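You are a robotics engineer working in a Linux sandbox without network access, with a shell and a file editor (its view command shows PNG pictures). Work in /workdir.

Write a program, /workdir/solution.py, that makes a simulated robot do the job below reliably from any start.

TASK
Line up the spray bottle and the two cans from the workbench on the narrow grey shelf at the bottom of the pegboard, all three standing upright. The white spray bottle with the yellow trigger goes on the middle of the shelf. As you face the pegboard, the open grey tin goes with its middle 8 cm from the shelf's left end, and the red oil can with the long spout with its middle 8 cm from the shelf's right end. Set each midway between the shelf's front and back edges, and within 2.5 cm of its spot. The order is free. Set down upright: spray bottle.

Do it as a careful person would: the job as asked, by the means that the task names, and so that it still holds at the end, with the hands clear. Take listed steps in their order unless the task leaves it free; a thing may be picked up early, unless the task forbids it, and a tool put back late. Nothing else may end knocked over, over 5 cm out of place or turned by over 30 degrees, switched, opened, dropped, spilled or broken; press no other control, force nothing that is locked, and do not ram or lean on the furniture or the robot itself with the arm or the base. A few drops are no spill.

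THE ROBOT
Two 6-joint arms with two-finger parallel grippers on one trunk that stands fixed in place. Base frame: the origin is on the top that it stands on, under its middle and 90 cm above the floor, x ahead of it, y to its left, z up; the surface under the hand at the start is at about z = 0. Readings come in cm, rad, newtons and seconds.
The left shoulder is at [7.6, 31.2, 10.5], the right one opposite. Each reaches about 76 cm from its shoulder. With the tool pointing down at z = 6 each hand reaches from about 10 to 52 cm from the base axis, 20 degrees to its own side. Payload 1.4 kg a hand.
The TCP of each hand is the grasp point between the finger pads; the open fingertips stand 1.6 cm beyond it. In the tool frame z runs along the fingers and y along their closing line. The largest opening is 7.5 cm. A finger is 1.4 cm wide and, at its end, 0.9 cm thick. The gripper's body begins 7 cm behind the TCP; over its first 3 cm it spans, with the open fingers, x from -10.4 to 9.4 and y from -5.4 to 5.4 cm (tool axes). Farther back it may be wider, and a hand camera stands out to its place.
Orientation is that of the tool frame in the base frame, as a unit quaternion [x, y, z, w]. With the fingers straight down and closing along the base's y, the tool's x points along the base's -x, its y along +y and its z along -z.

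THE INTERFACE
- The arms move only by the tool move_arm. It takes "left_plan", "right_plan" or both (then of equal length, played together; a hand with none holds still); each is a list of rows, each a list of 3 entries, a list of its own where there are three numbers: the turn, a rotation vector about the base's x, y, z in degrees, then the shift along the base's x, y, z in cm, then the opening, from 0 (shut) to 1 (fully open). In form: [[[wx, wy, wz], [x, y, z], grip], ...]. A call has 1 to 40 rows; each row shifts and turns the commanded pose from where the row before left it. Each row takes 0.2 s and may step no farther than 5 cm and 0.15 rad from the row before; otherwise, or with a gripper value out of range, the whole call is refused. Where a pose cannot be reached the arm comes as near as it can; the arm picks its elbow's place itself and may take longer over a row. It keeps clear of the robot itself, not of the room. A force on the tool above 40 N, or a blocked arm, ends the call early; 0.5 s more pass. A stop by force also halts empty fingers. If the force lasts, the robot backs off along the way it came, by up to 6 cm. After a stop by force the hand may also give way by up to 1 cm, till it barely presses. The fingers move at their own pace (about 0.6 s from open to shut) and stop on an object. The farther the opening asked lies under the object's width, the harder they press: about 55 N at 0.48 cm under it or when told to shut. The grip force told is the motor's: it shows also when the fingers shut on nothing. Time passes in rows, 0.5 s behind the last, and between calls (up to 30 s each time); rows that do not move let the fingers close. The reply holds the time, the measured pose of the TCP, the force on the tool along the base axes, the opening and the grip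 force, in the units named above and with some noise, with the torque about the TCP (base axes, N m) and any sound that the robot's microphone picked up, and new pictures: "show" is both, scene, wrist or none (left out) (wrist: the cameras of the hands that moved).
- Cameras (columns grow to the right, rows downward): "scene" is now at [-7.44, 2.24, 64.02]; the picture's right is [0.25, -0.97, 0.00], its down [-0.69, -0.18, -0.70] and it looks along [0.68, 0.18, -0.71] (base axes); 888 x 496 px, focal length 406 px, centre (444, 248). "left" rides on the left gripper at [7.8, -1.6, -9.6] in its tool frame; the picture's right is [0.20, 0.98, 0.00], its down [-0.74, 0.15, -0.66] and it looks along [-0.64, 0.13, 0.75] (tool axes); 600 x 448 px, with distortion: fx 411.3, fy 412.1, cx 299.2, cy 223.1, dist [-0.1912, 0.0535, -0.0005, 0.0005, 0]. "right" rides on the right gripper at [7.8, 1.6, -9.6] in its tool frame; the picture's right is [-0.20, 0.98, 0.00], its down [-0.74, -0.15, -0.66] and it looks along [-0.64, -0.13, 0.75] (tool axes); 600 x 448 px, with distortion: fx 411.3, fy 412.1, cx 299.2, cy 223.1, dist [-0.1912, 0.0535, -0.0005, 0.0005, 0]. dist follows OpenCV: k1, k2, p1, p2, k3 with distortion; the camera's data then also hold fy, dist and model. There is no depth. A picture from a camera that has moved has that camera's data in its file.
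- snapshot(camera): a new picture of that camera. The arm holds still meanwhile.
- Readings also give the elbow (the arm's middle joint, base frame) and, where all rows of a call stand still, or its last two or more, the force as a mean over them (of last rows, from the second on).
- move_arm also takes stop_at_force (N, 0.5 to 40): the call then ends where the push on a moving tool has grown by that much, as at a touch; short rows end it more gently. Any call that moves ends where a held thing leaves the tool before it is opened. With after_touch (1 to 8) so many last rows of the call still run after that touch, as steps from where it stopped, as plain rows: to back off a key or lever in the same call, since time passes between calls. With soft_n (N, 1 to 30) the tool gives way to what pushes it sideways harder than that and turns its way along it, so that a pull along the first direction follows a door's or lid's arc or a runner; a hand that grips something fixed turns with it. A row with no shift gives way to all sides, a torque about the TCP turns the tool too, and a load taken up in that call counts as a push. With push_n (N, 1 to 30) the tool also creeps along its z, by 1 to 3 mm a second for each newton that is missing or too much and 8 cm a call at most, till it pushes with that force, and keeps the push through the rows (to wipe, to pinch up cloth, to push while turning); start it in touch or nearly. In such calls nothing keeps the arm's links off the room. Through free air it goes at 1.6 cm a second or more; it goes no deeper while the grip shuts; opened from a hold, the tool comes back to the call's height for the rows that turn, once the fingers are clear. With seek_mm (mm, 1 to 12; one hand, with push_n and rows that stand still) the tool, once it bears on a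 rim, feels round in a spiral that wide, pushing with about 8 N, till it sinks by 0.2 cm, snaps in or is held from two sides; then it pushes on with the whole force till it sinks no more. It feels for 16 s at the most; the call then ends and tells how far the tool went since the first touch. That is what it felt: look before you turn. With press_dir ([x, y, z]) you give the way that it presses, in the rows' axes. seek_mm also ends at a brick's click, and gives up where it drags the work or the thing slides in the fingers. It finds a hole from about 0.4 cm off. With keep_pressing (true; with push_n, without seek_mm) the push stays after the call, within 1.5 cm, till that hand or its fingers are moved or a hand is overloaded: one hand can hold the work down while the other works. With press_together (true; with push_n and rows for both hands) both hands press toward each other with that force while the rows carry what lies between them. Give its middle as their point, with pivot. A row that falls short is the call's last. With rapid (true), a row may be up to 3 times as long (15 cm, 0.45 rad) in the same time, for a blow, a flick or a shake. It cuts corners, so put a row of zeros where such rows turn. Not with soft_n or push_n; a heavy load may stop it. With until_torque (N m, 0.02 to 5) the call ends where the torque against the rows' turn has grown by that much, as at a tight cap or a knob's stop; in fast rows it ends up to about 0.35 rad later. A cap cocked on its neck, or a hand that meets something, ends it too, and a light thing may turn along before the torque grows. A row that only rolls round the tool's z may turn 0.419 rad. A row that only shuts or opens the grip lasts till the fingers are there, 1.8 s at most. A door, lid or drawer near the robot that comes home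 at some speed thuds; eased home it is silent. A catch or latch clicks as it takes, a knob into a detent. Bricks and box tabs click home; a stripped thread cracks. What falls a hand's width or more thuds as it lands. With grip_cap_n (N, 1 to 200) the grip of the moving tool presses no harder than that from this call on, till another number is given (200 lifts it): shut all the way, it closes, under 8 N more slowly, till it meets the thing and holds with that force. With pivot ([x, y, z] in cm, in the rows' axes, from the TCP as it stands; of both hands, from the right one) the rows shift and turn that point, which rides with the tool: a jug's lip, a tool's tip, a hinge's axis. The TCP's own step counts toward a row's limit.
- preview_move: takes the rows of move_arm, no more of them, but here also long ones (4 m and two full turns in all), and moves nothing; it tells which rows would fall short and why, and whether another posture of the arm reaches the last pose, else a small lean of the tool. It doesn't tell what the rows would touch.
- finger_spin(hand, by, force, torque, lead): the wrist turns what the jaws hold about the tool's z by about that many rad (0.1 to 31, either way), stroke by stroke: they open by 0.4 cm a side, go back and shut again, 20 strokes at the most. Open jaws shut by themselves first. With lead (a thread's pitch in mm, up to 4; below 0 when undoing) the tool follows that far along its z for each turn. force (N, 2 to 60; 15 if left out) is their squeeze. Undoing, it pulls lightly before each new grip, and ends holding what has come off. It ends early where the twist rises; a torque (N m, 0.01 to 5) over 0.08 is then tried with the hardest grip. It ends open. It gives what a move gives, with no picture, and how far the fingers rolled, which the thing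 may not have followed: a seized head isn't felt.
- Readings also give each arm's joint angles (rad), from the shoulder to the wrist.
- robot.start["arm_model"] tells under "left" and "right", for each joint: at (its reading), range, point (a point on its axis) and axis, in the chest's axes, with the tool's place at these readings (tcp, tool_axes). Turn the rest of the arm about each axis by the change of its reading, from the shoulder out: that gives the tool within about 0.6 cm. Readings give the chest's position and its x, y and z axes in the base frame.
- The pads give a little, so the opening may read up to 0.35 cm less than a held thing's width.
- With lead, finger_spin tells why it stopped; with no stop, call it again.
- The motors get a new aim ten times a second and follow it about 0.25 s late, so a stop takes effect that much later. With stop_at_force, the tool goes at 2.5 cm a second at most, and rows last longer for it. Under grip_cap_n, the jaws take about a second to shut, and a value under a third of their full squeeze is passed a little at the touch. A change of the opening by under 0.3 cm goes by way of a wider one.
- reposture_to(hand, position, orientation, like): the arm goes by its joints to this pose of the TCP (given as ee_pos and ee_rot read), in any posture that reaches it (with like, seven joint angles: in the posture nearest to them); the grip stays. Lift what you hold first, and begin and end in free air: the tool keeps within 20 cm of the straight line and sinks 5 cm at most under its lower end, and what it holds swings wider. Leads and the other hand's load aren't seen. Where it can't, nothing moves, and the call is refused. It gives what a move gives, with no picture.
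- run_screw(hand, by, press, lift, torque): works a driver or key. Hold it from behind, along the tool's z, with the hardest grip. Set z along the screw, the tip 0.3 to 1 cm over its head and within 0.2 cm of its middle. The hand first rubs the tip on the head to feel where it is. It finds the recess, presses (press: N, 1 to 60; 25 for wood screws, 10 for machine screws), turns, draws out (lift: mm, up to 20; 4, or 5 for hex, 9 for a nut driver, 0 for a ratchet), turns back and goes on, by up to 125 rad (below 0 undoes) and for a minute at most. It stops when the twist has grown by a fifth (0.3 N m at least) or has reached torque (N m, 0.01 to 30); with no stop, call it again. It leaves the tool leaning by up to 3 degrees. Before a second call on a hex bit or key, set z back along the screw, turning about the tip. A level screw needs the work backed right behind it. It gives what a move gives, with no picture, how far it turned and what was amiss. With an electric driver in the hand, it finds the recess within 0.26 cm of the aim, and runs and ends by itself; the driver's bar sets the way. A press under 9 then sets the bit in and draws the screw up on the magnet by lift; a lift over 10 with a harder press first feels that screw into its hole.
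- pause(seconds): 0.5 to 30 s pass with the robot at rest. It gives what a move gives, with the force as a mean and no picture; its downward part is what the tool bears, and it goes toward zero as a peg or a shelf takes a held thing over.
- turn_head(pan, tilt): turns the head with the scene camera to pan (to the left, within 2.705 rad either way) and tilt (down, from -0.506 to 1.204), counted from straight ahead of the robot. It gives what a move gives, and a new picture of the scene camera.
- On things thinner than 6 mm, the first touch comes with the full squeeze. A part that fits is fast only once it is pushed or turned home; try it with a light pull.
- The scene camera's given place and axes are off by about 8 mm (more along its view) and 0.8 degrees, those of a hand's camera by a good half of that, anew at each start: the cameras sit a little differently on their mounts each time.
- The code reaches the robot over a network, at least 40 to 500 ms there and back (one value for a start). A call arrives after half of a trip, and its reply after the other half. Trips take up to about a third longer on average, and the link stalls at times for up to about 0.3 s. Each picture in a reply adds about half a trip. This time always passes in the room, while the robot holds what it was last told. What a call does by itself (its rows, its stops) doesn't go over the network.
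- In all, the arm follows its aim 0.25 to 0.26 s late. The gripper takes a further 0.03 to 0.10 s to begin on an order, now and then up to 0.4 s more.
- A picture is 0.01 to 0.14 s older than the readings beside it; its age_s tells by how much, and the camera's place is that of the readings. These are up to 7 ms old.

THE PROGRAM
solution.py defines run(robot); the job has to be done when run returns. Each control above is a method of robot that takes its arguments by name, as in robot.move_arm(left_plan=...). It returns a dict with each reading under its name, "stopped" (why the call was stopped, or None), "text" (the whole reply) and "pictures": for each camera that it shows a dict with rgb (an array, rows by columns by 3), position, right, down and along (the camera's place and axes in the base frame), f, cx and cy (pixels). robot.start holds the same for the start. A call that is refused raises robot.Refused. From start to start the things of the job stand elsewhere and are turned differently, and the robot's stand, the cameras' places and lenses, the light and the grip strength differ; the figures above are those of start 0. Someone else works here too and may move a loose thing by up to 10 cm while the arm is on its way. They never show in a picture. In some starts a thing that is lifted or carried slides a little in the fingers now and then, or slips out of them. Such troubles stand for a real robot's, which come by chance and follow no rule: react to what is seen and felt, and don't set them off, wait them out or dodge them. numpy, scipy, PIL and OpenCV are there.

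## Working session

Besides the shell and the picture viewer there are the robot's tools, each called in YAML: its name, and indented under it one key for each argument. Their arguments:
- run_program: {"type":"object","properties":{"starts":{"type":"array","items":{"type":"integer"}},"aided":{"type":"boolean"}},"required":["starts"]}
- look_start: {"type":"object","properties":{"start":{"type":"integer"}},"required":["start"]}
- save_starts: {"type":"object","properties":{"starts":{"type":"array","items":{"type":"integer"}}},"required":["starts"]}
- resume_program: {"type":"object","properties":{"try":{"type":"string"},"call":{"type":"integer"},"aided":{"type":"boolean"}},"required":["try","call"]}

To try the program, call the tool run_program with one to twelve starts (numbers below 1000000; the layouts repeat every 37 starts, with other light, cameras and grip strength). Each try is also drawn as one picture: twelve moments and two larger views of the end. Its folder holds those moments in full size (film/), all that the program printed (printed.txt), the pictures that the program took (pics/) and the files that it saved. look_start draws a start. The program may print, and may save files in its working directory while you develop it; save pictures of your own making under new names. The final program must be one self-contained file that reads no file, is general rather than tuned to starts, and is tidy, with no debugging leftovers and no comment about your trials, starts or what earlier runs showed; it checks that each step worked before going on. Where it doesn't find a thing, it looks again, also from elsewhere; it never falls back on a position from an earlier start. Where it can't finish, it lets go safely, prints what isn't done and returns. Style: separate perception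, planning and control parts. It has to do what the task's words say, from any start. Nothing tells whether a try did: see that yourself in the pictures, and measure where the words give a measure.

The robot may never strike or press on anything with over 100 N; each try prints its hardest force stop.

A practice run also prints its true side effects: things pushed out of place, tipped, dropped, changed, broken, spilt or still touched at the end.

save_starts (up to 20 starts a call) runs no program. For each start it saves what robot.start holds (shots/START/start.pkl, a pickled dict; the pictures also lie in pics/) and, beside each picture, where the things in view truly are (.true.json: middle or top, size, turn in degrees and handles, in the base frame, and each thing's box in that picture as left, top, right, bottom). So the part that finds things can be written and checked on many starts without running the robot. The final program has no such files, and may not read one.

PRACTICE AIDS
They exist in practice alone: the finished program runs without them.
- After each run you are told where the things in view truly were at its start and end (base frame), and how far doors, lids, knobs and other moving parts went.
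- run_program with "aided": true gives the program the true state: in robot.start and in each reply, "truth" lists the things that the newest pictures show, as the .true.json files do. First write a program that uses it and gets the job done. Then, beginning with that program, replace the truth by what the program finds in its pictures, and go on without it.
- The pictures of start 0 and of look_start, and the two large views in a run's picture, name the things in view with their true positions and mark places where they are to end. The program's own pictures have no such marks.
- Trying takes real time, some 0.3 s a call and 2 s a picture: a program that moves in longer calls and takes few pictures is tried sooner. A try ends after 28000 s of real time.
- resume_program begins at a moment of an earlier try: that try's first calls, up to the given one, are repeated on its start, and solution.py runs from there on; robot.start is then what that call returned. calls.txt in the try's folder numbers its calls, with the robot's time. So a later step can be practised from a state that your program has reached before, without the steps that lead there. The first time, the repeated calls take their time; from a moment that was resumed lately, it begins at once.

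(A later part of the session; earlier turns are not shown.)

```bash
cd /workdir && cat parts/24_world.py
```

```text
# ---- What is known of the scene ------------------------------------------------

# How far off the arm's foot and joints may be at first, and how much that changes on a long move.
ARM_DOUBT = np.r_[1.0, 1.0, 0.4, deg([1.5, 1.0, 1.0, 1.5, 2.0, 3.0])]
ARM_DRIFT = np.r_[0.1, 0.1, 0.1, deg([0.3, 0.4, 0.4, 0.7, 0.9, 1.3])]
MOUNT_DOUBT = np.r_[0.3, 0.3, 0.55, deg([0.45, 0.45, 0.5])]
HOLE_NOISE = np.r_[0.05, 0.05, 0.05, deg([0.1, 0.1, 0.1])]
FINGER_RAIL = [-9.0, 1.0, -5.8, 5.8, -8.0, -6.4]
SURE_FIT, GOOD_FIT, POOR_FIT = 0.72, 0.62, 0.45
PARTLY_SEEN, WELL_SEEN = 0.35, 0.55
SLIDES = ([0.5, 0.25, 0.5, 0.02, 0.05, 0.02], [1.5, 0.3, 1.5, 0.04, 0.2, 0.04])
BOARD_GUESS = shift([55.0, 30.0, 0.0])


def error_slopes(pose_of, error):
    """How a pose changes with each of the arm's errors."""
    return np.array([difference(pose_of(error + 1e-4 * step), pose_of(error))
                     for step in np.eye(len(error))]).T / 1e-4


class World:
    """The poses of the board and the things, and the errors of the arm and its camera."""

    def __init__(self, start):
        self.arm, self.idle_arm = Arm(start, "left"), Arm(start, "right")
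        self.idle_spheres = np.vstack([np.c_[piece] for piece in self.idle_arm.pieces(start)])
        self.board, self.poses = None, {}
        self.head_error = np.eye(4)
        self.mount = None
        self.arm_covariance, self.last_joints = np.diag(ARM_DOUBT ** 2), None
        self.whites = {}

    def tool(self, reading):
        return self.arm.true_pose(self.arm.read_pose(reading))

    def tool_doubt(self, reading):
        """How far off the tool's pose may be, as a shift and a turn in the base frame."""
        joints = self.arm.read_joints(reading)
        slopes = error_slopes(lambda error: self.arm.true_frames(joints, error)[-1], self.arm.error)
        return np.sqrt(np.diag(slopes @ self.arm_covariance @ slopes.T))

    def recount_holes(self):
        """Let the next picture of the hand camera decide anew which hole is which."""
        self.arm_covariance[:3, :3] += np.diag(ARM_DOUBT[:3] ** 2)

    def gauge(self, name, view, leeway=0.0):
        white = board_white(view, inverse(self.board) @ view.pose)
        if white is None:
            white = self.whites.get(name, np.full(3, 1.2 * np.median(view.rgb)))
        self.whites[name] = white
        return Gauge(view, white, leeway)

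    def head_gauge(self, reading):
        """The head camera's picture, lined up with the board; None while the board is not found."""
        picture = reading["pictures"]["scene"]
        told = camera_pose(picture)
        view = View(picture, told @ self.head_error)
        for centres, radii in self.arm.pieces(reading) + self.idle_arm.pieces(reading):
            view.hide(centres, radii + 0.5)
        if self.board is None:
            found = register(view, inverse(BOARD_GUESS) @ view.pose, (10, 1.5))
            if found is None:
                return None
            board = told @ inverse(found[0])
            ground = apply(board, found[0][:3, 3] * [1, 1, 0] + [35, 10, 0])[0]
            self.board = turn(2, heading(board))
            self.board[:2, 3] = (ground - apply(self.board, found[0][:3, 3] + [35, 10, 0])[0])[:2]
        else:
            found = register(view, inverse(self.board) @ view.pose, (0.6, 0.6))
        if found is not None and found[2] >= 60:
            view.pose = self.board @ found[0]
            self.head_error = inverse(told) @ view.pose
        return self.gauge("scene", view)

    def calibrate_mount(self, reading):
        """Find how the hand camera sits on the gripper from the outline of the fingers."""
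        picture = reading["pictures"][self.arm.side]
        told = inverse(self.arm.read_pose(reading)) @ camera_pose(picture)
        view = View(picture, told)
        view.hide(box_corners(FINGER_RAIL), 0.6)
        gauge = Gauge(view, np.percentile(view.rgb, 70, axis=(0, 1)))
        fit = fit_shape(finger_parts(reading[self.arm.side + "_grip_width"]), np.eye(4), [gauge],
                        MOUNT_DOUBT, told)
        self.mount = inverse(fit.pose) @ told
        return fit.quality

    def hand_gauge(self, reading):
        """The hand camera's picture; the holes in it correct the arm's error."""
        view = View(reading["pictures"][self.arm.side], self.mount)
        view.hide(box_corners(FINGER_RAIL), 0.15)
        for part in finger_parts(reading[self.arm.side + "_grip_width"]):
            view.hide(part.rings.reshape(-1, 3), 0.12)
        joints = self.arm.solve(self.arm.read_pose(reading))[0]
        if self.last_joints is not None:
            moved = np.linalg.norm(joints - self.last_joints)
            self.arm_covariance += np.diag(ARM_DRIFT ** 2) * min(1.0, 0.15 + moved)
        self.last_joints = joints

        def camera(error):
            return inverse(self.board) @ self.arm.true_frames(joints, error)[-1] @ self.mount

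        expected = camera(self.arm.error)
        slopes = error_slopes(camera, self.arm.error)
        spread = slopes @ self.arm_covariance @ slopes.T
        found = register(view, expected, np.sqrt(np.diag(spread)[1:3]) + 0.2)
        self.holes = 0
        if found is not None and found[2] >= 30:
            self.holes = found[2]
            noise = np.linalg.inv(found[1]) + np.diag(HOLE_NOISE ** 2)
            gain = self.arm_covariance @ slopes.T @ np.linalg.inv(spread + noise)
            before = self.arm.error
            for _ in range(3):
                miss = difference(found[0], camera(self.arm.error))
                self.arm.error = before + gain @ (miss + slopes @ (self.arm.error - before))
            self.arm_covariance -= gain @ slopes @ self.arm_covariance
        view.pose = self.board @ camera(self.arm.error)
        return self.gauge(self.arm.side, view, leeway=0.5)

    def screens(self, thing, pose, eye):
        """Hulls of the other things and of the shelf's parts that may stand before a thing."""
        middle = apply(pose, thing.middle)[0]
        hulls = [apply(place, part.rings.reshape(-1, 3))
                 for other, place in self.poses.items() for part in other.parts
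                 if other is not thing and np.linalg.norm((place[:3, 3] - eye)[:2]) < np.linalg.norm((middle - eye)[:2])]
        depth, _, height = apply(inverse(self.board), middle)[0]
        plate, lip = (apply(self.board, box_corners(box)) for box in SHELF)
        if (height > SHELF_TOP) != (eye[2] > SHELF_TOP):
            hulls += [plate, lip]
        elif depth > -SHELF_DEPTH:
            hulls.append(lip)
        return hulls

    def gauges_for(self, thing, pose, gauges):
        return [gauge.without(self.screens(thing, pose, gauge.view.pose[:3, 3])) for gauge in gauges]

    def settled(self, thing, pose):
        """The pose in which a thing rests, standing or lying, if it is near a given one."""
        if standing(pose):
            return stood_up(pose)
        points = apply(pose, thing.points)
        beyond = apply(inverse(self.board), points)[:, 1] > BENCH_LEFT_END
        return shift(-points[beyond == beyond.min(), 2].min() * UP) @ pose

    def fit_resting(self, thing, guess, gauges, doubt):
        """Fit a thing that rests near a guess.  On the shelf it may lean on the lip."""
        guess = anchor = self.settled(thing, guess)
        spread = [doubt, doubt, 0, 0, 0, 0.3 * doubt * (thing is not TIN)]
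        if not standing(guess):
            anchor = shift(apply(guess, thing.middle)[0]) @ turn(2, heading(guess @ turn(1, -np.pi / 2)))
            spread = [doubt, doubt, 0.3, 0.25 * doubt * (thing is not TIN), 0.06, 0.12 * doubt]
        elif on_shelf(guess):
            depth = (inverse(self.board) @ guess)[0, 3]
            guess = anchor = shift((-SHELF_DEPTH / 2 - depth) * self.board[:3, 0]) @ guess
            spread[2:5] = 0.15, 0.05, 0.05
        return fit_shape(thing.parts, guess, self.gauges_for(thing, guess, gauges), spread, anchor)

    def bench_places(self, spacing):
        x, y = np.mgrid[-56:-1:spacing, -50:BENCH_LEFT_END + 3:spacing].reshape(2, -1)
        places = apply(self.board, np.c_[x, y, 0 * x])
        return places[(np.linalg.norm(places - self.arm.foot, axis=1) > 2 * FOOT_RADIUS) & (places[:, 0] > 3)]

    def search_standing(self, thing, gauges, near=None):
        """The best fit of a thing that stands on the bench or on the shelf, anywhere or near a pose."""
        along = np.arange(2 - SHELF_LENGTH / 2, SHELF_LENGTH / 2 - 1)
        shelf = apply(self.board, np.c_[0 * along - SHELF_DEPTH / 2, along, 0 * along + SHELF_TOP])
        stances = turn(2, deg(np.arange(0, 360, 45 if thing is BOTTLE else 360)))
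        fits = [Fit(np.eye(4), 0.0, 0.0)]
        for places, count in ((self.bench_places(1.0), 3), (shelf, 1)):
            if near is not None:
                places = places[np.linalg.norm(places - near[:3, 3], axis=1) < 12]
            fits += [self.fit_resting(thing, guess, gauges, 0.7) for gauge in gauges if len(places)
                     for guess in likely_places(thing.parts, stances, places, gauge, count)]
        best = max(fits, key=worth)
        if thing is TIN or best.quality < POOR_FIT:
            return best
        turned = best_turn(thing.parts[2:], best.pose, self.gauges_for(thing, best.pose, gauges))
        return self.fit_resting(thing, turned, gauges, 0.3)

    def search_lying(self, thing, gauges):
        """The best fit of a thing that has fallen over on the bench."""
        stances = (turn(2, deg(np.arange(0, 360, 10)))[:, None] @ thing.lying).reshape(-1, 4, 4)
        fits = [self.fit_resting(thing, guess, gauges, 0.9) for gauge in gauges
                for guess in likely_places(thing.parts, stances, self.bench_places(1.5), gauge, 6, blur=5)]
        return self.fit_resting(thing, max(fits, key=worth).pose, gauges, 0.5)

    def search(self, thing, gauges):
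        """Look for a thing near where it was, or, if that is not known, everywhere and in any stance."""
        fit = self.search_standing(thing, gauges, self.poses.get(thing))
        if thing in self.poses or (fit.quality > SURE_FIT and fit.seen > WELL_SEEN):
            return fit
        return max(fit, self.search_lying(thing, gauges), key=worth)

    def update(self, gauges, things):
        """Confirm, correct or look for each of the things.  Gives those that were not seen."""
        unseen = []
        for thing in things:
            fit = self.fit_resting(thing, self.poses[thing], gauges, 0.4) if thing in self.poses else None
            if fit is None or fit.seen < PARTLY_SEEN or fit.quality < GOOD_FIT:
                if fit is not None and fit.seen > PARTLY_SEEN and fit.quality < POOR_FIT:
                    del self.poses[thing]
                fit = self.search(thing, gauges)
                if fit.seen < WELL_SEEN or fit.quality < GOOD_FIT:
                    unseen.append(thing)
                    continue
            self.poses[thing] = fit.pose
        return unseen

    def let_fall(self, thing):
        """Until it is seen again, a thing that left the fingers is taken to rest right below."""
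        pose = self.poses[thing]
        over_shelf = (inverse(self.board) @ pose)[0, 3] > -SHELF_DEPTH
        self.poses[thing] = self.settled(thing, pose if over_shelf else shift(-pose[2, 3] * UP) @ pose)

    def sight(self, thing, guess, gauge, reading):
        """Fit a resting thing as the hand camera sees it, which takes up the tool's error too."""
        doubt = [0.4, 0.4, 0.1, 0.003, 0.003, 0.02] if standing(guess) else [0.6, 0.6, 0.3, 0.04, 0.04, 0.04]
        spread = np.hypot(self.tool_doubt(reading), doubt)
        anchor = shift(self.tool(reading)[:3, 3])
        return fit_shape(thing.parts, guess, self.gauges_for(thing, guess, [gauge]), spread, anchor)

    def sight_held(self, thing, grip, gauges, reading):
        """Fit a thing in the fingers; the grip counts as unchanged unless the hand's picture shows more."""
        tool = self.tool(reading)
        guess = tool @ inverse(grip)
        gauges = self.gauges_for(thing, guess, gauges)
        near, far = (fit_shape(thing.parts, guess, gauges, spread, tool) for spread in SLIDES)
        better = far.quality > 1.15 * near.quality and far.quality * far.seen > near.quality * near.seen
        fit = far if better and far.quality > GOOD_FIT and far.seen > 0.2 else near
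        view, shape = gauges[0].view, outline(thing.parts, guess, gauges[0].view)
        before, after = view.project(apply(np.stack([guess, fit.pose]), shape.points))
        moved = np.abs(((after - before) * shape.normals).sum(-1))[gauges[0].shows(before)]
        return fit if moved.sum() >= 2.0 * len(moved) else fit._replace(pose=guess)
```

```bash
cd /workdir && cat parts/30_plan.py
```

```text
# =============================================================================
# Planning
# =============================================================================

APPROACH = 6.0          # straight way of the hand to and from a thing
AMPLE = 4.5             # clearance beyond which more is worth nothing
JOINT_SLACK = 0.09
HEAD_SURCHARGE, HIGHEST_COST = 30, 130
LOOKOUTS = [(26, 45, 33, 8, 42), (22, 0, 45, 42, 0)]
METRIC = np.array([1, 1, 1, 18, 18, 18.0])

Grasps = namedtuple("Grasps", "pose width cost wide narrow")
Transfer = namedtuple("Transfer", "cost thing grasp width target")


def under_pads(points):
    """Which points, given in the tool frame, lie between the fingers' inner faces."""
    x, z = points[..., 0], points[..., 2]
    return (z < 1.6) & (z > -6.2) & (x < 0.9) & (x > 0.8 * (z - 1.6) - 0.2)


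def room_around(thing, tools, spheres):
    """Least gap between a thing and a set of the hand's spheres, at tool poses in the thing's frame."""
    return (thing.gap(apply(tools, spheres[:, :3])) - spheres[:, 3]).min(-1)


def sound_grasps(thing, opening, narrow, widest, candidates):
    """Of rows of cost and tool coordinates, those that fit round the thing and close on it evenly."""
    candidates = np.array(candidates)
    poses = tool_pose(candidates[:, 1:])
    room = room_around(thing, poses, np.vstack([PALM, HAND_CAMERA]))
    fits = (room > 0.7) & (room_around(thing, poses, finger_spheres(opening)) > 0.35)
    kept = []
    for pose, cost in zip(poses[fits], (candidates[:, 0] + 6 * np.maximum(0, 2 - room))[fits]):
        points = apply(inverse(pose), thing.points)
        across = points[under_pads(points) & (np.abs(points[:, 1]) < opening / 2), 1]
        if len(across) and np.ptp(across) < widest and abs(across.max() + across.min()) < 0.6:
            kept.append((pose, np.ptp(across), cost))
    return Grasps(*map(np.array, zip(*kept)), opening, narrow)


def tin_grasps():
    """The wall is pinched from above the rim, the deeper the better."""
    candidates = []
    for course, side, depth, pitch in itertools.product(
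            deg(np.arange(0, 360, 15)), (-1, 1), (0.7, 1.2, 1.7), deg([27, 30, 33, 36, 39, 42, 45, 60])):
        # The pads cross the rim this far ahead of the TCP and behind it; the wall is held midway.
        ahead = 1.55 * np.cos(pitch) + 0.5 * np.sin(pitch)
        behind = (depth + 0.8 / np.cos(pitch)) / np.tan(pitch)
        place = apply(turn(2, course), np.array([(behind - ahead) / 2, 4.0 * side, TIN.height - depth]))[0]
        candidates.append([20 * max(0, deg(45) - pitch) + 7 * (1.7 - depth), *place, course, 0, pitch])
    return sound_grasps(TIN, 4.2, 3.2, 1.3, candidates)


def bottle_grasps():
    """The neck is held under the collar, which bars a slide, or else the head; the trigger stays free."""
    neck = [[0.2 * abs(pitch + 10) + 20 * abs(np.sin(course)), -0.7 * np.cos(course), -0.7 * np.sin(course),
             13.8 - 0.01 * pitch, course, 0, deg(pitch)]
            for course, pitch in itertools.product(deg([-8, 0, 8, 160, 180, 200]), (-20, -15, -10, -5, 0, 10))]
    head = [[HEAD_SURCHARGE + cost + 0.1 * abs(pitch - 15), x, 0, z, course, 0, deg(pitch)]
            for (cost, x, z), course, pitch in itertools.product(
                ((16, -3.2, 20.8), (6, -2.0, 20.9), (0, -0.8, 21.0), (6, 0.4, 21.0)), (0, np.pi),
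                (-10, 0, 10, 20, 30, 45, 60))]
    return sound_grasps(BOTTLE, FULL_OPENING, 6.0, 3.0, neck + head)


def oil_can_grasps():
    """The straight part of the spout is pinched."""
    return sound_grasps(OIL_CAN, 6.5, 3.2, 0.9, [
        [2 * (z - 9.5) + 0.1 * abs(pitch - 20), 0, 0, z, course, 0, deg(pitch)]
        for course, z, pitch in itertools.product(
            deg(np.arange(0, 360, 15)), (9.5, 10.5, 11.5), (10, 15, 20, 30, 45))])


GRASPS = {TIN: tin_grasps(), BOTTLE: bottle_grasps(), OIL_CAN: oil_can_grasps()}


def segment_distance(points, a, b):
    along, offset = (b - a)[..., None, :], points - a[..., None, :]
    share = np.clip(np.einsum("...k,...k", offset, along) / (along ** 2).sum(-1), 0, 1)
    offset = offset - share[..., None] * along
    return np.sqrt(np.einsum("...k,...k", offset, offset))


class Space:
    """The room that the arm has, with one thing left out as the one it handles.

    The hand keeps above the floor, which is the bench unless it is raised.
    """

    def __init__(self, world, opening, handled=None, floor=0.0):
        self.arm, self.opening, self.handled, self.floor = world.arm, opening, handled, floor
        self.to_board = inverse(world.board)
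        self.things = [(thing, inverse(pose)) for thing, pose in world.poses.items()
                       if thing is not handled]
        idle = apply(self.to_board, world.idle_spheres[:, :3])
        radii = world.idle_spheres[:, 3:]
        self.obstacles = np.vstack([FITTINGS, np.c_[(idle - radii).min(0), (idle + radii).max(0)].ravel()])
        self.solids = np.vstack([SUPPORTS, self.obstacles])

    def surroundings(self, centres, radii, boxes):
        gaps = box_distance(apply(self.to_board, centres), boxes, np.max(radii) + AMPLE + 1)
        gaps = np.minimum(gaps, segment_distance(centres, *HEAD_POST) - POST_RADIUS)
        for thing, frame in self.things:
            gaps = np.minimum(gaps, thing.gap(apply(frame, centres)))
        return (gaps - radii).min(-1)

    def own_body(self, centres, radii, upper_arm):
        foot = segment_distance(centres, self.arm.foot, self.arm.foot + self.arm.links[0, 2] * UP)
        upper = segment_distance(centres, upper_arm[:, 0], upper_arm[:, -2:].mean(1))
        return (np.minimum(foot - FOOT_RADIUS, upper - UPPER_ARM[:, 3].max()) - radii).min(-1)

    def clearance(self, tools, loads=None, resting=False):
        """Least gap at each tool pose, with the handled thing at the poses in loads."""
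        joints, slack = self.arm.joints_for(tools)
        gaps = np.full(len(tools), -10.0)
        able = slack > -0.02
        if not able.any():
            return gaps
        centres, radii = self.arm.spheres(joints[able], self.opening)
        upper_arm, hand = centres[:, :len(UPPER_ARM)], len(UPPER_ARM) + len(FOREARM) + len(WRIST)
        lowest = centres[..., 2] - radii
        least = [self.surroundings(centres, radii, self.solids),
                 self.own_body(centres[:, hand:], radii[hand:], upper_arm),
                 segment_distance(apply(tools[able], GUARDED), self.arm.foot,
                                  self.arm.foot + GUARD_HEIGHT * UP).min(-1) - GUARD_RADIUS,
                 1.5 * lowest.min(-1), 1.5 * (lowest[:, hand:].min(-1) - self.floor), 0.5 + 30 * slack[able]]
        if loads is not None:
            points = apply(loads[able], self.handled.outline)
            least += [self.surroundings(points, 0.1, self.obstacles if resting else self.solids),
                      self.own_body(points, 0.1, upper_arm)]
            least += [] if resting else [points[..., 2].min(-1)]
        gaps[able] = np.min(least, axis=0)
        return gaps

    def exposure(self, loads):
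        """How far the handled thing is carried near the bench's end, beyond it, or over other things."""
        middles = apply(loads, self.handled.middle)[:, 0]
        total = np.clip(apply(self.to_board, middles)[:, 1] - (BENCH_LEFT_END - 8), 0, 8)
        for _, frame in self.things:
            if not on_shelf(inverse(frame)):
                total += np.clip(10 - np.linalg.norm(apply(frame, middles)[:, :2], axis=1), 0, 5)
        return total


def opening_at(thing, rest):
    """How far the hand is open beside a thing; there is less room on the shelf."""
    return GRASPS[thing].narrow if on_shelf(rest) else GRASPS[thing].wide


def raised(world, rests):
    """Where a thing is carried just above its resting pose: over the lip, or low under the shelf."""
    cramped = (inverse(world.board) @ rests)[..., 0, 3] > -SHELF_DEPTH - 5
    lift = np.where(on_shelf(rests), LIP_TOP - SHELF_TOP + 2.2, np.where(cramped, 0.9, 2.5))
    return shift(lift[..., None] * UP) @ rests


def hovering(world, rest):
    """Where a thing is aimed for the last time before it is lowered."""
    return shift(np.where(on_shelf(rest), LIP_TOP - SHELF_TOP + 0.7, 0.9) * UP) @ rest


def standing_off(world, rest):
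    """Where the free carrying of a thing begins or ends; at the shelf that is in front of the lip."""
    return shift(-SHELF_DEPTH * on_shelf(rest) * world.board[:3, 0]) @ raised(world, rest)


def crowding(gap):
    return (AMPLE / np.clip(gap, 0.1, AMPLE)) ** 2


def best_entries(space, rests, tools):
    """The poses from which the open hand best comes straight to the tool poses, and their costs."""
    entries = np.stack([tools @ shift(-APPROACH * UP), shift(0.8 * APPROACH * UP) @ tools])
    hand, costs = space.arm.hand_spheres(space.opening), []
    for entry, surcharge in zip(entries, (0, 6)):
        gap = space.clearance(entry)
        left = gap > 0.8
        way = inverse(rests[left]) @ np.linspace(tools[left], entry[left], 5)
        cost = np.where(left, 0.5 * crowding(gap) + surcharge, np.inf)
        cost[left] += 300 * np.maximum(0, 0.3 - room_around(space.handled, way, hand).min(0))
        costs.append(cost)
    return entries[np.argmin(costs, axis=0), np.arange(len(tools))], np.min(costs, axis=0)


def access_cost(world, thing, rests, grasps):
    """Cost of taking or leaving the thing at each resting pose with each grasp."""
    space = Space(world, opening_at(thing, rests[0]), thing)
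    shape = len(rests), len(grasps)
    in_board = on_shelf(rests) & (apply(space.to_board @ rests, thing.outline)[..., 0].max(-1) > 0.3)
    rests, grasps = np.repeat(rests, shape[1], axis=0), np.tile(grasps, (shape[0], 1, 1))
    tools, lifted = rests @ grasps, raised(world, rests)
    joints, slack = world.arm.joints_for(np.stack([tools, lifted @ grasps]))
    slack = slack.min(0)
    cost = 30 * np.maximum(0, 0.2 - slack) + 5 * (joints[0, :, 4:] ** 2).sum(-1)
    gap = np.where(np.repeat(~in_board, shape[1]) & (slack > JOINT_SLACK), AMPLE, 0.0)
    left = gap > 0.8
    gap[left] = space.clearance(tools[left])
    left = gap > 0.8
    gap[left] = np.minimum(gap[left], space.clearance((lifted @ grasps)[left], lifted[left], True))
    left = gap > 0.8
    cost[left] += crowding(gap[left]) + best_entries(space, rests[left], tools[left])[1]
    return np.where(left, cost, np.inf).reshape(shape)


def shelf_spot(world, thing):
    return world.board @ shift([0.1 - SHELF_DEPTH / 2, thing.spot, SHELF_TOP])


def spot_under(pose):
    """The place on the shelf or the bench where a thing stands, as a choice of one spot."""
    return shift(stood_up(pose)[None, :3, 3])


def bench_spots(world):
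    """Upright poses on the open bench, at a handy distance from the arm."""
    x, y = np.meshgrid(np.arange(-28, -13, 3.5), np.arange(-36, BENCH_LEFT_END - 6, 4))
    spots = world.board @ shift(np.c_[x.ravel(), y.ravel(), 0 * x.ravel()])
    out = distance(spots, shift(world.arm.foot))
    return spots[(out > 28) & (out < 46)]


def plan_transfer(world, thing, by_way_of_bench=False):
    """The best way to the thing's spot, or to a place on the bench from which there is one."""
    grasps, pose = GRASPS[thing], world.poses[thing]
    turns = turn(2, deg(np.arange(0, 360, 15)))
    goals = shelf_spot(world, thing) @ turns
    take = access_cost(world, thing, pose[None], grasps.pose)[0] + grasps.cost
    usable = np.flatnonzero(np.isfinite(take))
    if not len(usable):
        return None
    if by_way_of_bench:
        finish = access_cost(world, thing, goals[::2], grasps.pose).min(0) + grasps.cost
        onward = np.argsort(finish)[:40]
        spots = bench_spots(world)
        spots = spots[np.argsort(distance(spots, pose))[:24]]
        targets = (spots[:, None] @ turns[::2]).reshape(-1, 4, 4)
        further = (access_cost(world, thing, targets, grasps.pose[onward]) + finish[onward]).min(1)
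        further += 0.3 * distance(targets, pose)
        best = np.argsort(further)[:60]
        targets, further = targets[best], further[best]
    else:
        targets, further = goals, np.zeros(len(goals))
    costs = take[usable] + access_cost(world, thing, targets, grasps.pose[usable]) + further[:, None]
    target, k = np.unravel_index(np.argmin(costs), costs.shape)
    if costs[target, k] > HIGHEST_COST * (1 + by_way_of_bench):
        return None
    return Transfer(costs[target, k], thing, grasps.pose[usable[k]], grasps.width[usable[k]], targets[target])


def choose_transfer(world, things):
    for by_way_of_bench in (False, True):
        transfers = [transfer for thing in things if (transfer := plan_transfer(world, thing, by_way_of_bench))]
        if transfers:
            return min(transfers, key=lambda transfer: transfer.cost)
    return None


def plan_rest(world, thing, grip, spots, wanted):
    """How best to set down a thing at one of the spots, with the tool near a wanted pose.

    The grip is the tool's pose in the thing's frame.  Where the wrist cannot
    hold the thing level, it comes down with a slight tilt.
    """
    courses, tilts = np.meshgrid(deg(np.arange(0, 360, 5)), deg(np.arange(-12, 13, 3)))
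    stances = turn(2, courses.ravel()) @ turn(1, tilts.ravel()) @ turn(2, -tool_coords(grip)[3])
    stances[:, 2, 3] = -apply(stances, thing.parts[0].rings[0])[..., 2].min(-1)
    rests = (spots[:, None] @ stances).reshape(-1, 4, 4)
    tools = tool_coords(rests @ grip)
    costs = (access_cost(world, thing, rests, grip[None])[:, 0] + 100 * lean(rests)
             + 40 * np.abs(wrap(tools[:, 3] - tool_coords(wanted)[3])) + distance(rests @ grip, wanted))
    return rests[np.argmin(costs)] if np.isfinite(costs.min()) else None


def in_place(world, thing):
    if thing not in world.poses:
        return False
    pose = world.poses[thing]
    return distance(pose, shelf_spot(world, thing)) < 1.7 and lean(pose) < deg(5)


def look_poses(world):
    """Poses beside the things, from which the hand camera sees the board's lower left corner."""
    corner = apply(world.board, on_board(hole_place(HOLE_COLUMNS, 0)))[0]
    coords = []
    for out, swing, z, squint, pitch in LOOKOUTS:
        place = world.arm.foot + [out * np.cos(deg(swing)), out * np.sin(deg(swing)), z]
        x, y, _ = corner - place
        coords.append([*place, np.arctan2(y, x) - deg(squint), 0, deg(pitch)])
    return tool_pose(coords)


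def plan_rise(space, start, floor):
    """Tool coordinates of a way straight up till the hand is above a floor; None if it is barred."""
    across, hand = unit(np.cross(start[:3, 3] - space.arm.foot, UP)), space.arm.hand_spheres(space.opening)
    way = [start]
    while (apply(way[-1], hand[:, :3])[:, 2] - hand[:, 3]).min() < floor + 2:
        # The wrist tips no more than its limit asks for.
        steps = np.array([nudge(way[-1], np.r_[1.5 * UP, tip * across]) for tip in deg(np.arange(15))])
        way.append(steps[np.argmax(np.minimum(space.arm.joints_for(steps)[1], 0.1))])
    gaps = space.clearance(np.array(way))
    return tool_coords(np.array(way)) if gaps.min() > min(1.0, gaps[0] - 0.5) else None


def plan_route(space, start, goal, load=None, seed=0):
    """Tool coordinates of a roomy way between two poses; load is the held thing in the tool frame."""
    rng = np.random.default_rng(seed)
    ends = tool_coords(np.stack([start, goal]))
    freedom = np.array([1, 1, 1, 1, 0, load is None]) / METRIC

    def gaps(coords):
        tools = tool_pose(coords)
        return space.clearance(tools, None if load is None else tools @ load)

    least = min(1.2, gaps(ends).min() - 0.3)

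    def weights(coords):
        gap = gaps(coords)
        weight = crowding(np.maximum(gap, 1.0)) * (1 + 2 * np.maximum(0, 1 - gap))
        if load is not None:
            weight = weight + space.exposure(tool_pose(coords) @ load)
        return np.where(gap > least, weight, np.inf)

    def search(samples, count):
        weight = weights(samples)
        good = np.flatnonzero(np.isfinite(weight))[:count]
        nodes, weight = np.vstack([ends, samples[good]]), np.r_[weights(ends), weight[good]]
        length = np.linalg.norm((nodes[:, None] - nodes) * METRIC, axis=-1)
        near = length <= np.sort(length, axis=1)[:, min(24, len(nodes) - 1), None]
        near[0, 1] = True
        a, b = np.nonzero(np.triu(near | near.T, 1))
        cost = length[a, b] * np.minimum(weight[a], weight[b]) + 1.0
        edge = {pair: k for k, pair in enumerate(zip(a, b))}
        checked = set()
        for _ in range(150):
            total, previous = dijkstra(csr_matrix((cost, (a, b)), length.shape), False, 1, True)
            if not np.isfinite(total[0]):
                return None
            path = [0]
            while path[-1] != 1:
                path.append(previous[path[-1]])
            fresh = {edge[min(pair), max(pair)] for pair in zip(path, path[1:])} - checked
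            if not fresh:
                return nodes[path]
            lines = [np.linspace(nodes[a[k]], nodes[b[k]], int(length[a[k], b[k]] / 1.2) + 2)
                     for k in fresh]
            along = np.split(weights(np.vstack(lines)), np.cumsum([len(line) for line in lines]))
            for k, values in zip(fresh, along):
                cost[k] = (length[a[k], b[k]] + 1e-6) * values.mean() + 1.0
            checked |= fresh
        return None

    def scatter(path, count, spreads):
        share = np.clip(rng.uniform(-0.2, 1.2, count), 0, 1) * (len(path) - 1)
        base = np.stack([np.interp(share, np.arange(len(path)), column) for column in path.T], -1)
        return base + rng.choice(spreads, (count, 1)) * rng.normal(size=(count, 6)) * freedom

    if weights(np.linspace(*ends, 60)).mean() < 1.3:
        return ends
    for count in (250, 600):
        path = search(scatter(ends, 6 * count, (2.0, 5.0, 9.0, 14.0)), count)
        if path is not None:
            smoother = search(np.vstack([path[1:-1], scatter(path, 150, (0.0, 1.0, 2.5))]), 80)
            return path if smoother is None else smoother
    return None


def legs(route, longest):
    """A route cut into even pieces; each lacks its first point."""
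    way = np.r_[0, np.cumsum(np.linalg.norm(np.diff(route, axis=0) * METRIC, axis=1))]
    cuts = np.linspace(0, way[-1], int(way[-1] / longest) + 2)
    return [np.vstack([route[(way > begin) & (way < end)], [np.interp(end, way, column) for column in route.T]])
            for begin, end in zip(cuts, cuts[1:])]
```

```bash
cd /workdir && cat parts/40_hand.py parts/50_job.py; cat mk.sh; cat dev/spy.py
```

```text
# =============================================================================
# Control
# =============================================================================

class Mishap(Exception):
    """A step did not work."""


class Hand:
    """Moves the working arm through true poses and keeps its latest readings."""

    MOST_ROWS = 40
    MOST_LEAD, MOST_LAG = deg(3.0), 4.5

    def __init__(self, robot, arm):
        self.robot, self.arm = robot, arm
        self.reading = dict(robot.start)
        self.command = arm.read_pose(self.reading)
        self.opening, self.weight = FULL_OPENING, 0.0
        # The joints come to rest short of their command, which therefore lies this much beyond.
        self.lead = np.zeros(6)

    def sensed(self, name):
        return self.reading[f"{self.arm.side}_{name}"]

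    @property
    def pose(self):
        return self.arm.true_pose(self.arm.read_pose(self.reading))

    def bear(self, weight):
        self.weight, self.lead = weight, np.zeros(6)

    def aims(self, poses):
        """The joint angles to ask for, so that the tool with its load truly comes to the poses."""
        joints = self.arm.joints_for(poses)[0]
        return joints - self.arm.sag(joints, self.weight) + self.lead

    def play(self, commands, **options):
        """Send commanded poses as rows."""
        for first in range(0, len(commands), self.MOST_ROWS):
            batch = [self.command, *commands[first:first + self.MOST_ROWS]]
            rows = [[np.degrees(step[3:]).tolist(), step[:3].tolist(), self.opening / FULL_OPENING]
                    for step in map(difference, batch[1:], batch)]
            try:
                self.reading.update(self.robot.move_arm(**{self.arm.side + "_plan": rows}, **options))
            except self.robot.Refused as refusal:
                raise Mishap(f"a move was refused ({refusal})") from refusal
            # After a call that ends early, the rows go on from where the arm has got to.
            early = self.reading["stopped"] or "out of reach" in self.reading["text"]
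            self.command = self.arm.read_pose(self.reading) if early else batch[-1]
            lag = difference(batch[-1], self.arm.frames(self.aims(self.pose))[-1])
            if self.reading["stopped"] or np.linalg.norm(lag * METRIC) > self.MOST_LAG:
                self.lead = np.zeros(6)
                raise Mishap(f"a move ended early ({self.reading['stopped'] or 'the arm fell short'})")

    def follow(self, path, pace, **options):
        """Go through tool coordinates, easing in and out, at up to pace cm a row."""
        path = np.vstack([tool_coords(self.pose), path])
        path[:, 3:] = np.unwrap(path[:, 3:], axis=0)
        way = np.r_[0, np.cumsum(np.linalg.norm(np.diff(path, axis=0) * METRIC, axis=1))]
        lag = self.arm.solve(self.command)[0] - self.aims(self.pose)
        count = int((way[-1] + 30 * np.linalg.norm(lag)) / pace) + 3
        speed = np.minimum(np.minimum(np.arange(count) + 0.5, count - 0.5 - np.arange(count)), 2.5)
        shares = np.cumsum(speed) / speed.sum()
        poses = tool_pose(np.stack([np.interp(shares * way[-1], way, column) for column in path.T], -1))
        self.play(self.arm.frames(self.aims(poses) + np.outer(1 - shares, lag))[-1], **options)

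    def settle(self, pose, tolerance):
        """Make up for what the joints' friction leaves."""
        for _ in range(3):
            if np.linalg.norm(difference(pose, self.pose) * METRIC * [1, 1, 1, 0.6, 0.6, 0.6]) < tolerance:
                return
            miss = self.arm.joints_for(pose)[0] - self.arm.joints_for(self.pose)[0]
            self.lead = np.clip(self.lead + 0.8 * miss, -self.MOST_LEAD, self.MOST_LEAD)
            aim = self.arm.frames(self.aims(pose))[-1]
            self.play([nudge(self.command, share * difference(aim, self.command)) for share in (0.4, 0.8, 1.0)])

    def move(self, pose, pace, tolerance):
        self.follow(tool_coords(pose), pace)
        self.settle(pose, tolerance)

    def set_opening(self, opening):
        self.opening = opening
        self.play([self.command] * 2)

    def look(self, cameras):
        self.play([self.command], show=cameras)
        return self.reading


HEAD_POSES = [(0.35, 0.7), (0.35, 0.45), (0.7, 0.7), (0.0, 0.7), (0.35, 1.0), (-0.4, 0.8)]
MOST_STEPS, MOST_MISHAPS = 50, 14
LEG = 12.0


class Job:
    """Fetches one thing after the other, and looks again after every step."""

    def __init__(self, robot):
        self.robot, self.world = robot, World(robot.start)
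        self.hand = Hand(robot, self.world.arm)
        self.transfer = None        # the transfer under way
        self.grip = None            # the tool's pose in the frame of the thing that it holds
        self.way_out = None         # where the tool goes straight to before it is free to travel

    # ---- Looking -----------------------------------------------------------------

    def turn_head(self, pan, tilt):
        self.hand.reading.update(self.robot.turn_head(pan=pan, tilt=tilt))
        return self.world.head_gauge(self.hand.reading)

    def find_board(self):
        if not any(self.turn_head(*pose) for pose in HEAD_POSES):
            raise Mishap("the pegboard was not found")

    def check_things(self, gauge):
        """Make sure that the things which are not in the hand still stand as they did."""
        before = {thing: pose for thing, pose in self.world.poses.items()
                  if self.grip is None or thing is not self.transfer.thing}
        self.world.update([gauge], before)
        for thing, pose in before.items():
            if thing not in self.world.poses or distance(pose, self.world.poses[thing]) > 1.2:
                raise Mishap(f"the {thing.name} is not where it was thought to be")

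    def check_grip(self, gauges):
        """Find how the thing lies in the fingers now.  Gives how far it has slid."""
        thing, before = self.transfer.thing, self.grip
        if self.hand.sensed("grip_width") < 0.15:
            self.grip = None
            self.hand.bear(0.0)
            self.world.let_fall(thing)
            raise Mishap(f"the {thing.name} is not in the fingers")
        if self.world.tool_doubt(self.hand.reading)[:3].max() > 0.35:
            gauges = gauges[:1]
        fit = self.world.sight_held(thing, self.grip, gauges, self.hand.reading)
        self.grip = inverse(fit.pose) @ self.hand.pose
        self.world.poses[thing] = fit.pose
        return np.abs(apply(inverse(before), thing.outline) - apply(inverse(self.grip), thing.outline)).max()

    def sight(self, rest, gauge):
        """Where the thing to be taken stands, as the hand camera sees it."""
        fit = self.world.sight(self.transfer.thing, rest, gauge, self.hand.reading)
        if fit.quality < POOR_FIT or fit.seen < 0.12:
            raise Mishap(f"the hand camera does not show the {self.transfer.thing.name}")
        return fit.pose

    def look(self):
        """Look with both cameras; the hand's picture tells where the tool truly is."""
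        if self.world.mount is None:
            return [None, self.world.head_gauge(self.hand.look("scene"))]
        reading = self.hand.look("both")
        return [self.world.hand_gauge(reading), self.world.head_gauge(reading)]

    def watch(self):
        """Look, and give up the present plan if anything has moved."""
        gauges = self.look()
        if self.grip is not None and self.check_grip(gauges) > 1.5:
            raise Mishap(f"the {self.transfer.thing.name} has slid in the fingers")
        self.check_things(gauges[1])
        return gauges

    def survey(self):
        """Go to a lookout and find the things from there; if need be, from other places too."""
        unseen = list(THINGS)
        for lookout in look_poses(self.world):
            self.travel(lookout, self.rise())
            if self.world.mount is None:
                self.world.calibrate_mount(self.hand.look("wrist"))
            self.world.recount_holes()
            unseen = self.world.update(self.look()[1:], unseen)
            if not unseen:
                return
        for pose in reversed(HEAD_POSES):
            unseen = self.world.update([self.turn_head(*pose)], unseen)

    # ---- Moving ------------------------------------------------------------------

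    def back_out(self):
        if self.way_out is not None:
            way_out, self.way_out = self.way_out, None
            self.hand.move(way_out, 0.7, 0.5)

    def rise(self):
        """Take the empty hand above whatever may stand unseen.  Gives the height that it clears."""
        self.back_out()
        way = plan_rise(Space(self.world, self.hand.opening), self.hand.pose, BOTTLE.height)
        if way is None:
            return 0.0
        if len(way) > 1:
            self.hand.follow(way[1:], 1.2)
        return BOTTLE.height

    def travel(self, goal, floor=0.0):
        """Go to a pose by a planned route, and look after every leg of it."""
        self.back_out()
        if self.grip is None:
            route = plan_route(Space(self.world, self.hand.opening, floor=floor), self.hand.pose, goal)
        else:
            space = Space(self.world, self.transfer.width, self.transfer.thing)
            route = plan_route(space, self.hand.pose, goal, inverse(self.grip))
        if route is None:
            raise Mishap("no free way was found")
        for count, leg in enumerate(legs(route, LEG)):
            if count:
                self.watch()
            self.hand.follow(leg, 2.0 if self.grip is None else 1.5)
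            self.hand.settle(tool_pose(leg[-1]), 0.8)

    def pick(self):
        """Come to the thing, steering by the hand camera, and grip it."""
        world, hand, (_, thing, grasp, _, _) = self.world, self.hand, self.transfer
        rest = world.poses[thing]
        hand.set_opening(opening_at(thing, rest))
        entry = best_entries(Space(world, hand.opening, thing), rest[None], (rest @ grasp)[None])[0][0]
        self.travel(entry)
        approach = entry[:3, 3] - (rest @ grasp)[:3, 3]
        rest = self.sight(rest, self.watch()[0])
        for share in (1.0, 0.5, 0.0):
            for _ in range(3):
                self.way_out = shift(approach) @ rest @ grasp
                hand.move(shift(share * approach) @ rest @ grasp, 0.8, 0.2)
                if share < 1:
                    rest = self.sight(rest, world.hand_gauge(hand.look("wrist")))
                if distance(shift(share * approach) @ rest @ grasp, hand.pose) < 0.3 + 0.4 * share:
                    break
        self.grip = inverse(rest) @ hand.pose
        hand.set_opening(0.0)
        self.check_grip([world.hand_gauge(hand.look("wrist"))])
        self.way_out = None
        hand.bear(thing.weight)
        hand.move(raised(world, world.poses[thing]) @ self.grip, 0.6, 0.4)

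    def choose_rest(self, choices, wanted):
        """How to set down the held thing, at the first choice of spots where that can be done."""
        thing = self.transfer.thing
        for spots in choices:
            rest = plan_rest(self.world, thing, self.grip, spots, wanted)
            if rest is not None:
                return rest
        raise Mishap(f"the {thing.name} cannot be set down there as it is held")

    def deliver(self):
        """Carry the held thing to its place, or else to the bench, set it down and let go."""
        world, hand, (_, thing, grasp, _, target) = self.world, self.hand, self.transfer
        self.check_grip(self.look())
        rest = self.choose_rest([spot_under(target), bench_spots(world)], target @ grasp)
        spot = spot_under(rest)
        self.travel(standing_off(world, rest) @ self.grip)
        self.watch()
        for stage in (standing_off, raised, hovering):
            for _ in range(4):
                if distance(stage(world, rest), world.poses[thing]) < (0.3 if stage is hovering else 0.7):
                    break
                rest = self.choose_rest([spot], rest @ self.grip)
                hand.move(stage(world, rest) @ self.grip, 0.6, 0.2)
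                self.check_grip(self.look())
            self.way_out = None if stage is standing_off else raised(world, rest) @ self.grip
        hand.follow(tool_coords(rest @ self.grip), 0.4)
        hand.bear(0.0)
        hand.follow(tool_coords(shift(-0.3 * UP) @ rest @ self.grip), 0.4)
        self.check_grip(self.look())
        foot = thing.parts[0].rings[0]
        if (apply(world.poses[thing], foot) - apply(rest, foot))[:, 2].max() > 0.9:
            hand.bear(thing.weight)
            raise Mishap(f"the {thing.name} has not come down flat")
        self.release(rest)

    def lower_in_place(self):
        """As a last resort, lower the held thing straight down till it bears, and let go."""
        thing = self.transfer.thing
        lowest = apply(self.hand.pose @ inverse(self.grip), thing.points)[:, 2].min()
        self.world.let_fall(thing)
        rest = self.world.poses[thing]
        with suppress(Mishap):
            self.hand.follow(tool_coords(shift((rest[2, 3] - lowest) * UP) @ self.hand.pose), 0.5,
                             stop_at_force=20)
        self.hand.bear(0.0)
        self.release(rest)

    def release(self, rest):
        world, hand, thing = self.world, self.hand, self.transfer.thing
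        hand.set_opening(opening_at(thing, rest))
        self.grip, world.poses[thing] = None, stood_up(world.poses[thing])
        entries, costs = best_entries(Space(world, hand.opening, thing), world.poses[thing][None], hand.pose[None])
        self.way_out = entries[0]

    def advance(self):
        """Do the next transfer, or the rest of the present one.  False if nothing is left to do."""
        if self.grip is None:
            self.survey()
            things = [thing for thing in THINGS if not in_place(self.world, thing)]
            if not things:
                return False
            self.transfer = choose_transfer(self.world, [thing for thing in things if thing in self.world.poses])
            if self.transfer is None:
                raise Mishap("what is left is out of sight or out of reach")
            self.pick()
        self.deliver()
        return True

    def wind_up(self):
        """Set down on the bench what the hand still holds, and take the hand clear."""
        if self.grip is not None:
            spots = bench_spots(self.world)
            nearest = spots[np.argmin(distance(spots, self.hand.pose))]
            self.transfer = self.transfer._replace(target=nearest @ turn(2, heading(self.transfer.target)))
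            with suppress(Mishap):
                self.deliver()
        if self.grip is not None:
            self.lower_in_place()
        self.survey()

    def run(self):
        self.find_board()
        mishaps = 0
        for _ in range(MOST_STEPS):
            try:
                if not self.advance():
                    return
                mishaps = 0
            except Mishap as mishap:
                print(f"Looking again: {mishap}.")
                mishaps += 1
                if mishaps == MOST_MISHAPS:
                    break
        self.wind_up()


def run(robot):
    job = Job(robot)
    try:
        job.run()
    except Mishap as mishap:
        print(f"Stopped: {mishap}.")
    for thing in THINGS:
        if not in_place(job.world, thing):
            print(f"Not done: the {thing.name} does not stand on its spot.")
#!/bin/sh
cd /workdir; cat parts/*.py "$@" > solution.py; OMP_NUM_THREADS=1 python -c "import solution"; rm -rf __pycache__


# ---- dev: logging
import pickle, time, sys, traceback
_NAMES={'nut tin':TIN,'degreaser spray bottle':BOTTLE,'oil can':OIL_CAN}
_out=open('log.txt','w'); _log=[]; _S={'truth':{},'n':0,'job':None}
def _say(*a): print(*a,file=_out,flush=True)
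def _co(P):
    c=tool_coords(P); c[3:]=np.degrees(c[3:]); return c.round(1)
def _where():
    f=sys._getframe(2); names=[]
    while f:
        if isinstance(f.f_locals.get('self'),Job): names.append(f.f_code.co_name+':%d'%f.f_lineno)
        f=f.f_back
    return '/'.join(n.split(':')[0] for n in names[::-1][1:])
def _note(r):
    for x in r.get('truth') or []: _S['truth'][x['name']]=dict(x,n=_S['n'])
class _Spy:
    def __init__(s,robot): s.r=robot; s.start=robot.start; s.Refused=robot.Refused; _note(robot.start); s.keep('start',{},robot.start,'')
    def keep(s,name,k,r,tag):
        j=_S['job']; slim={a:b for a,b in r.items() if a not in('pictures','text')}
        slim['pictures']={c:{a:b for a,b in p.items() if a!='rgb'} for c,p in r.get('pictures',{}).items()}
        st={} if j is None else dict(command=j.hand.command,lead=j.hand.lead,weight=j.hand.weight,opening=j.hand.opening,error=j.world.arm.error.copy(),mount=j.world.mount,board=j.world.board,grip=j.grip,thing=j.transfer and j.transfer.thing.name,grasp=j.transfer and j.transfer.grasp,poses={t.name:P for t,P in j.world.poses.items()},cov=j.world.arm_covariance.copy())
        _log.append(dict(n=_S['n'],tag=tag,call=name,rows=len(k.get('left_plan',[])),reply=slim,truth=dict(_S['truth']),**st))
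    def __getattr__(s,n):
        def f(**k):
            r=getattr(s.r,n)(**k); _S['n']+=1; _note(r); tag=_where(); s.keep(n,k,r,tag); j=_S['job']
            snd=[l for l in r['text'].split('\n') if 'sound' in l or 'heard' in l]
            P=j.world.tool(r)
            _say(_S['n'],'t%.0f'%r['t'],tag,'rows',len(k.get('left_plan',[])),k.get('show',''),_co(P),'w',r['left_grip_width'],'lead',np.degrees(j.hand.lead).round(1),'F',np.round(r['left_contact_force']),r['stopped'] or '',*snd)
            return r
        return f
def _vs(th,P):
    t=_S['truth'].get([n for n,x in _NAMES.items() if x is th][0]); sh=_S['truth'].get('pegboard shelf'); b=_S['job'].world.board
    if t is None: return ''
    c=apply(P,np.array([-.8*(th is BOTTLE),0,th.height/2]))[0]
    off=0 if sh is None else np.r_[b[:2,3]-np.array(sh['top'][:2])-[5,0],0]
    return 'err %s tilt %.1f/%d yaw %.0f true %s%s'%((c-off-t['centre']).round(2),np.degrees(lean(P)),t['tilt'],np.degrees(wrap(heading(P)-deg(t['yaw']))),t['centre'],'' if t['n']==_S['n'] else ' OLD')
def _wrap(cls,name,show):
    old=getattr(cls,name)
    def new(self,*a,**k):
        t0=time.time(); r=old(self,*a,**k); s=show(self,a,r)
        if s: _say('     ',name,s,'%.1fs'%(time.time()-t0))
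        return r
    setattr(cls,name,new)
_fit=lambda w,a,f:'%s q%.2f s%.2f %s'%(a[0].name[:3],f.quality,f.seen,_vs(a[0],f.pose))
_wrap(World,'sight',_fit); _wrap(World,'search',_fit)
_wrap(World,'sight_held',lambda w,a,f:_fit(w,a,f)+' ng%d grip %s'%(len(a[2]),(difference(inverse(f.pose)@w.tool(a[3]),_S['job'].transfer.grasp)*[1,1,1,57.3,57.3,57.3]).round(1)))
_wrap(World,'fit_resting',lambda w,a,f:_fit(w,a,f) if a[3]==0.4 and (f.quality<0.7 or f.seen<.5) else '')
_wrap(World,'hand_gauge',lambda w,a,g:'holes %d doubt %s'%(w.holes,(w.tool_doubt(a[0])*[1,1,1,57.3,57.3,57.3]).round(1)))
_wrap(World,'calibrate_mount',lambda w,a,q:'q%.2f'%q)
_choose=choose_transfer
def choose_transfer(w,things):
    p=_choose(w,things)
    if p: _say('== transfer',p.thing.name,'cost %.0f'%p.cost,_co(w.poses[p.thing]@p.grasp),'->',_co(p.target@p.grasp))
    return p
_print=print
def print(*a,**k):
    _print(*a,**k)
    if not k: _say('!!',*a)
_init=Job.__init__
def _new_init(self,robot): _init(self,robot); _S['job']=self
Job.__init__=_new_init
_run=run
def run(robot):
    np.set_printoptions(suppress=True,precision=2,linewidth=200)
    try: _run(_Spy(robot))
    except Exception: _say(traceback.format_exc()); raise
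    finally: pickle.dump(_log,open('log.pkl','wb'))
```

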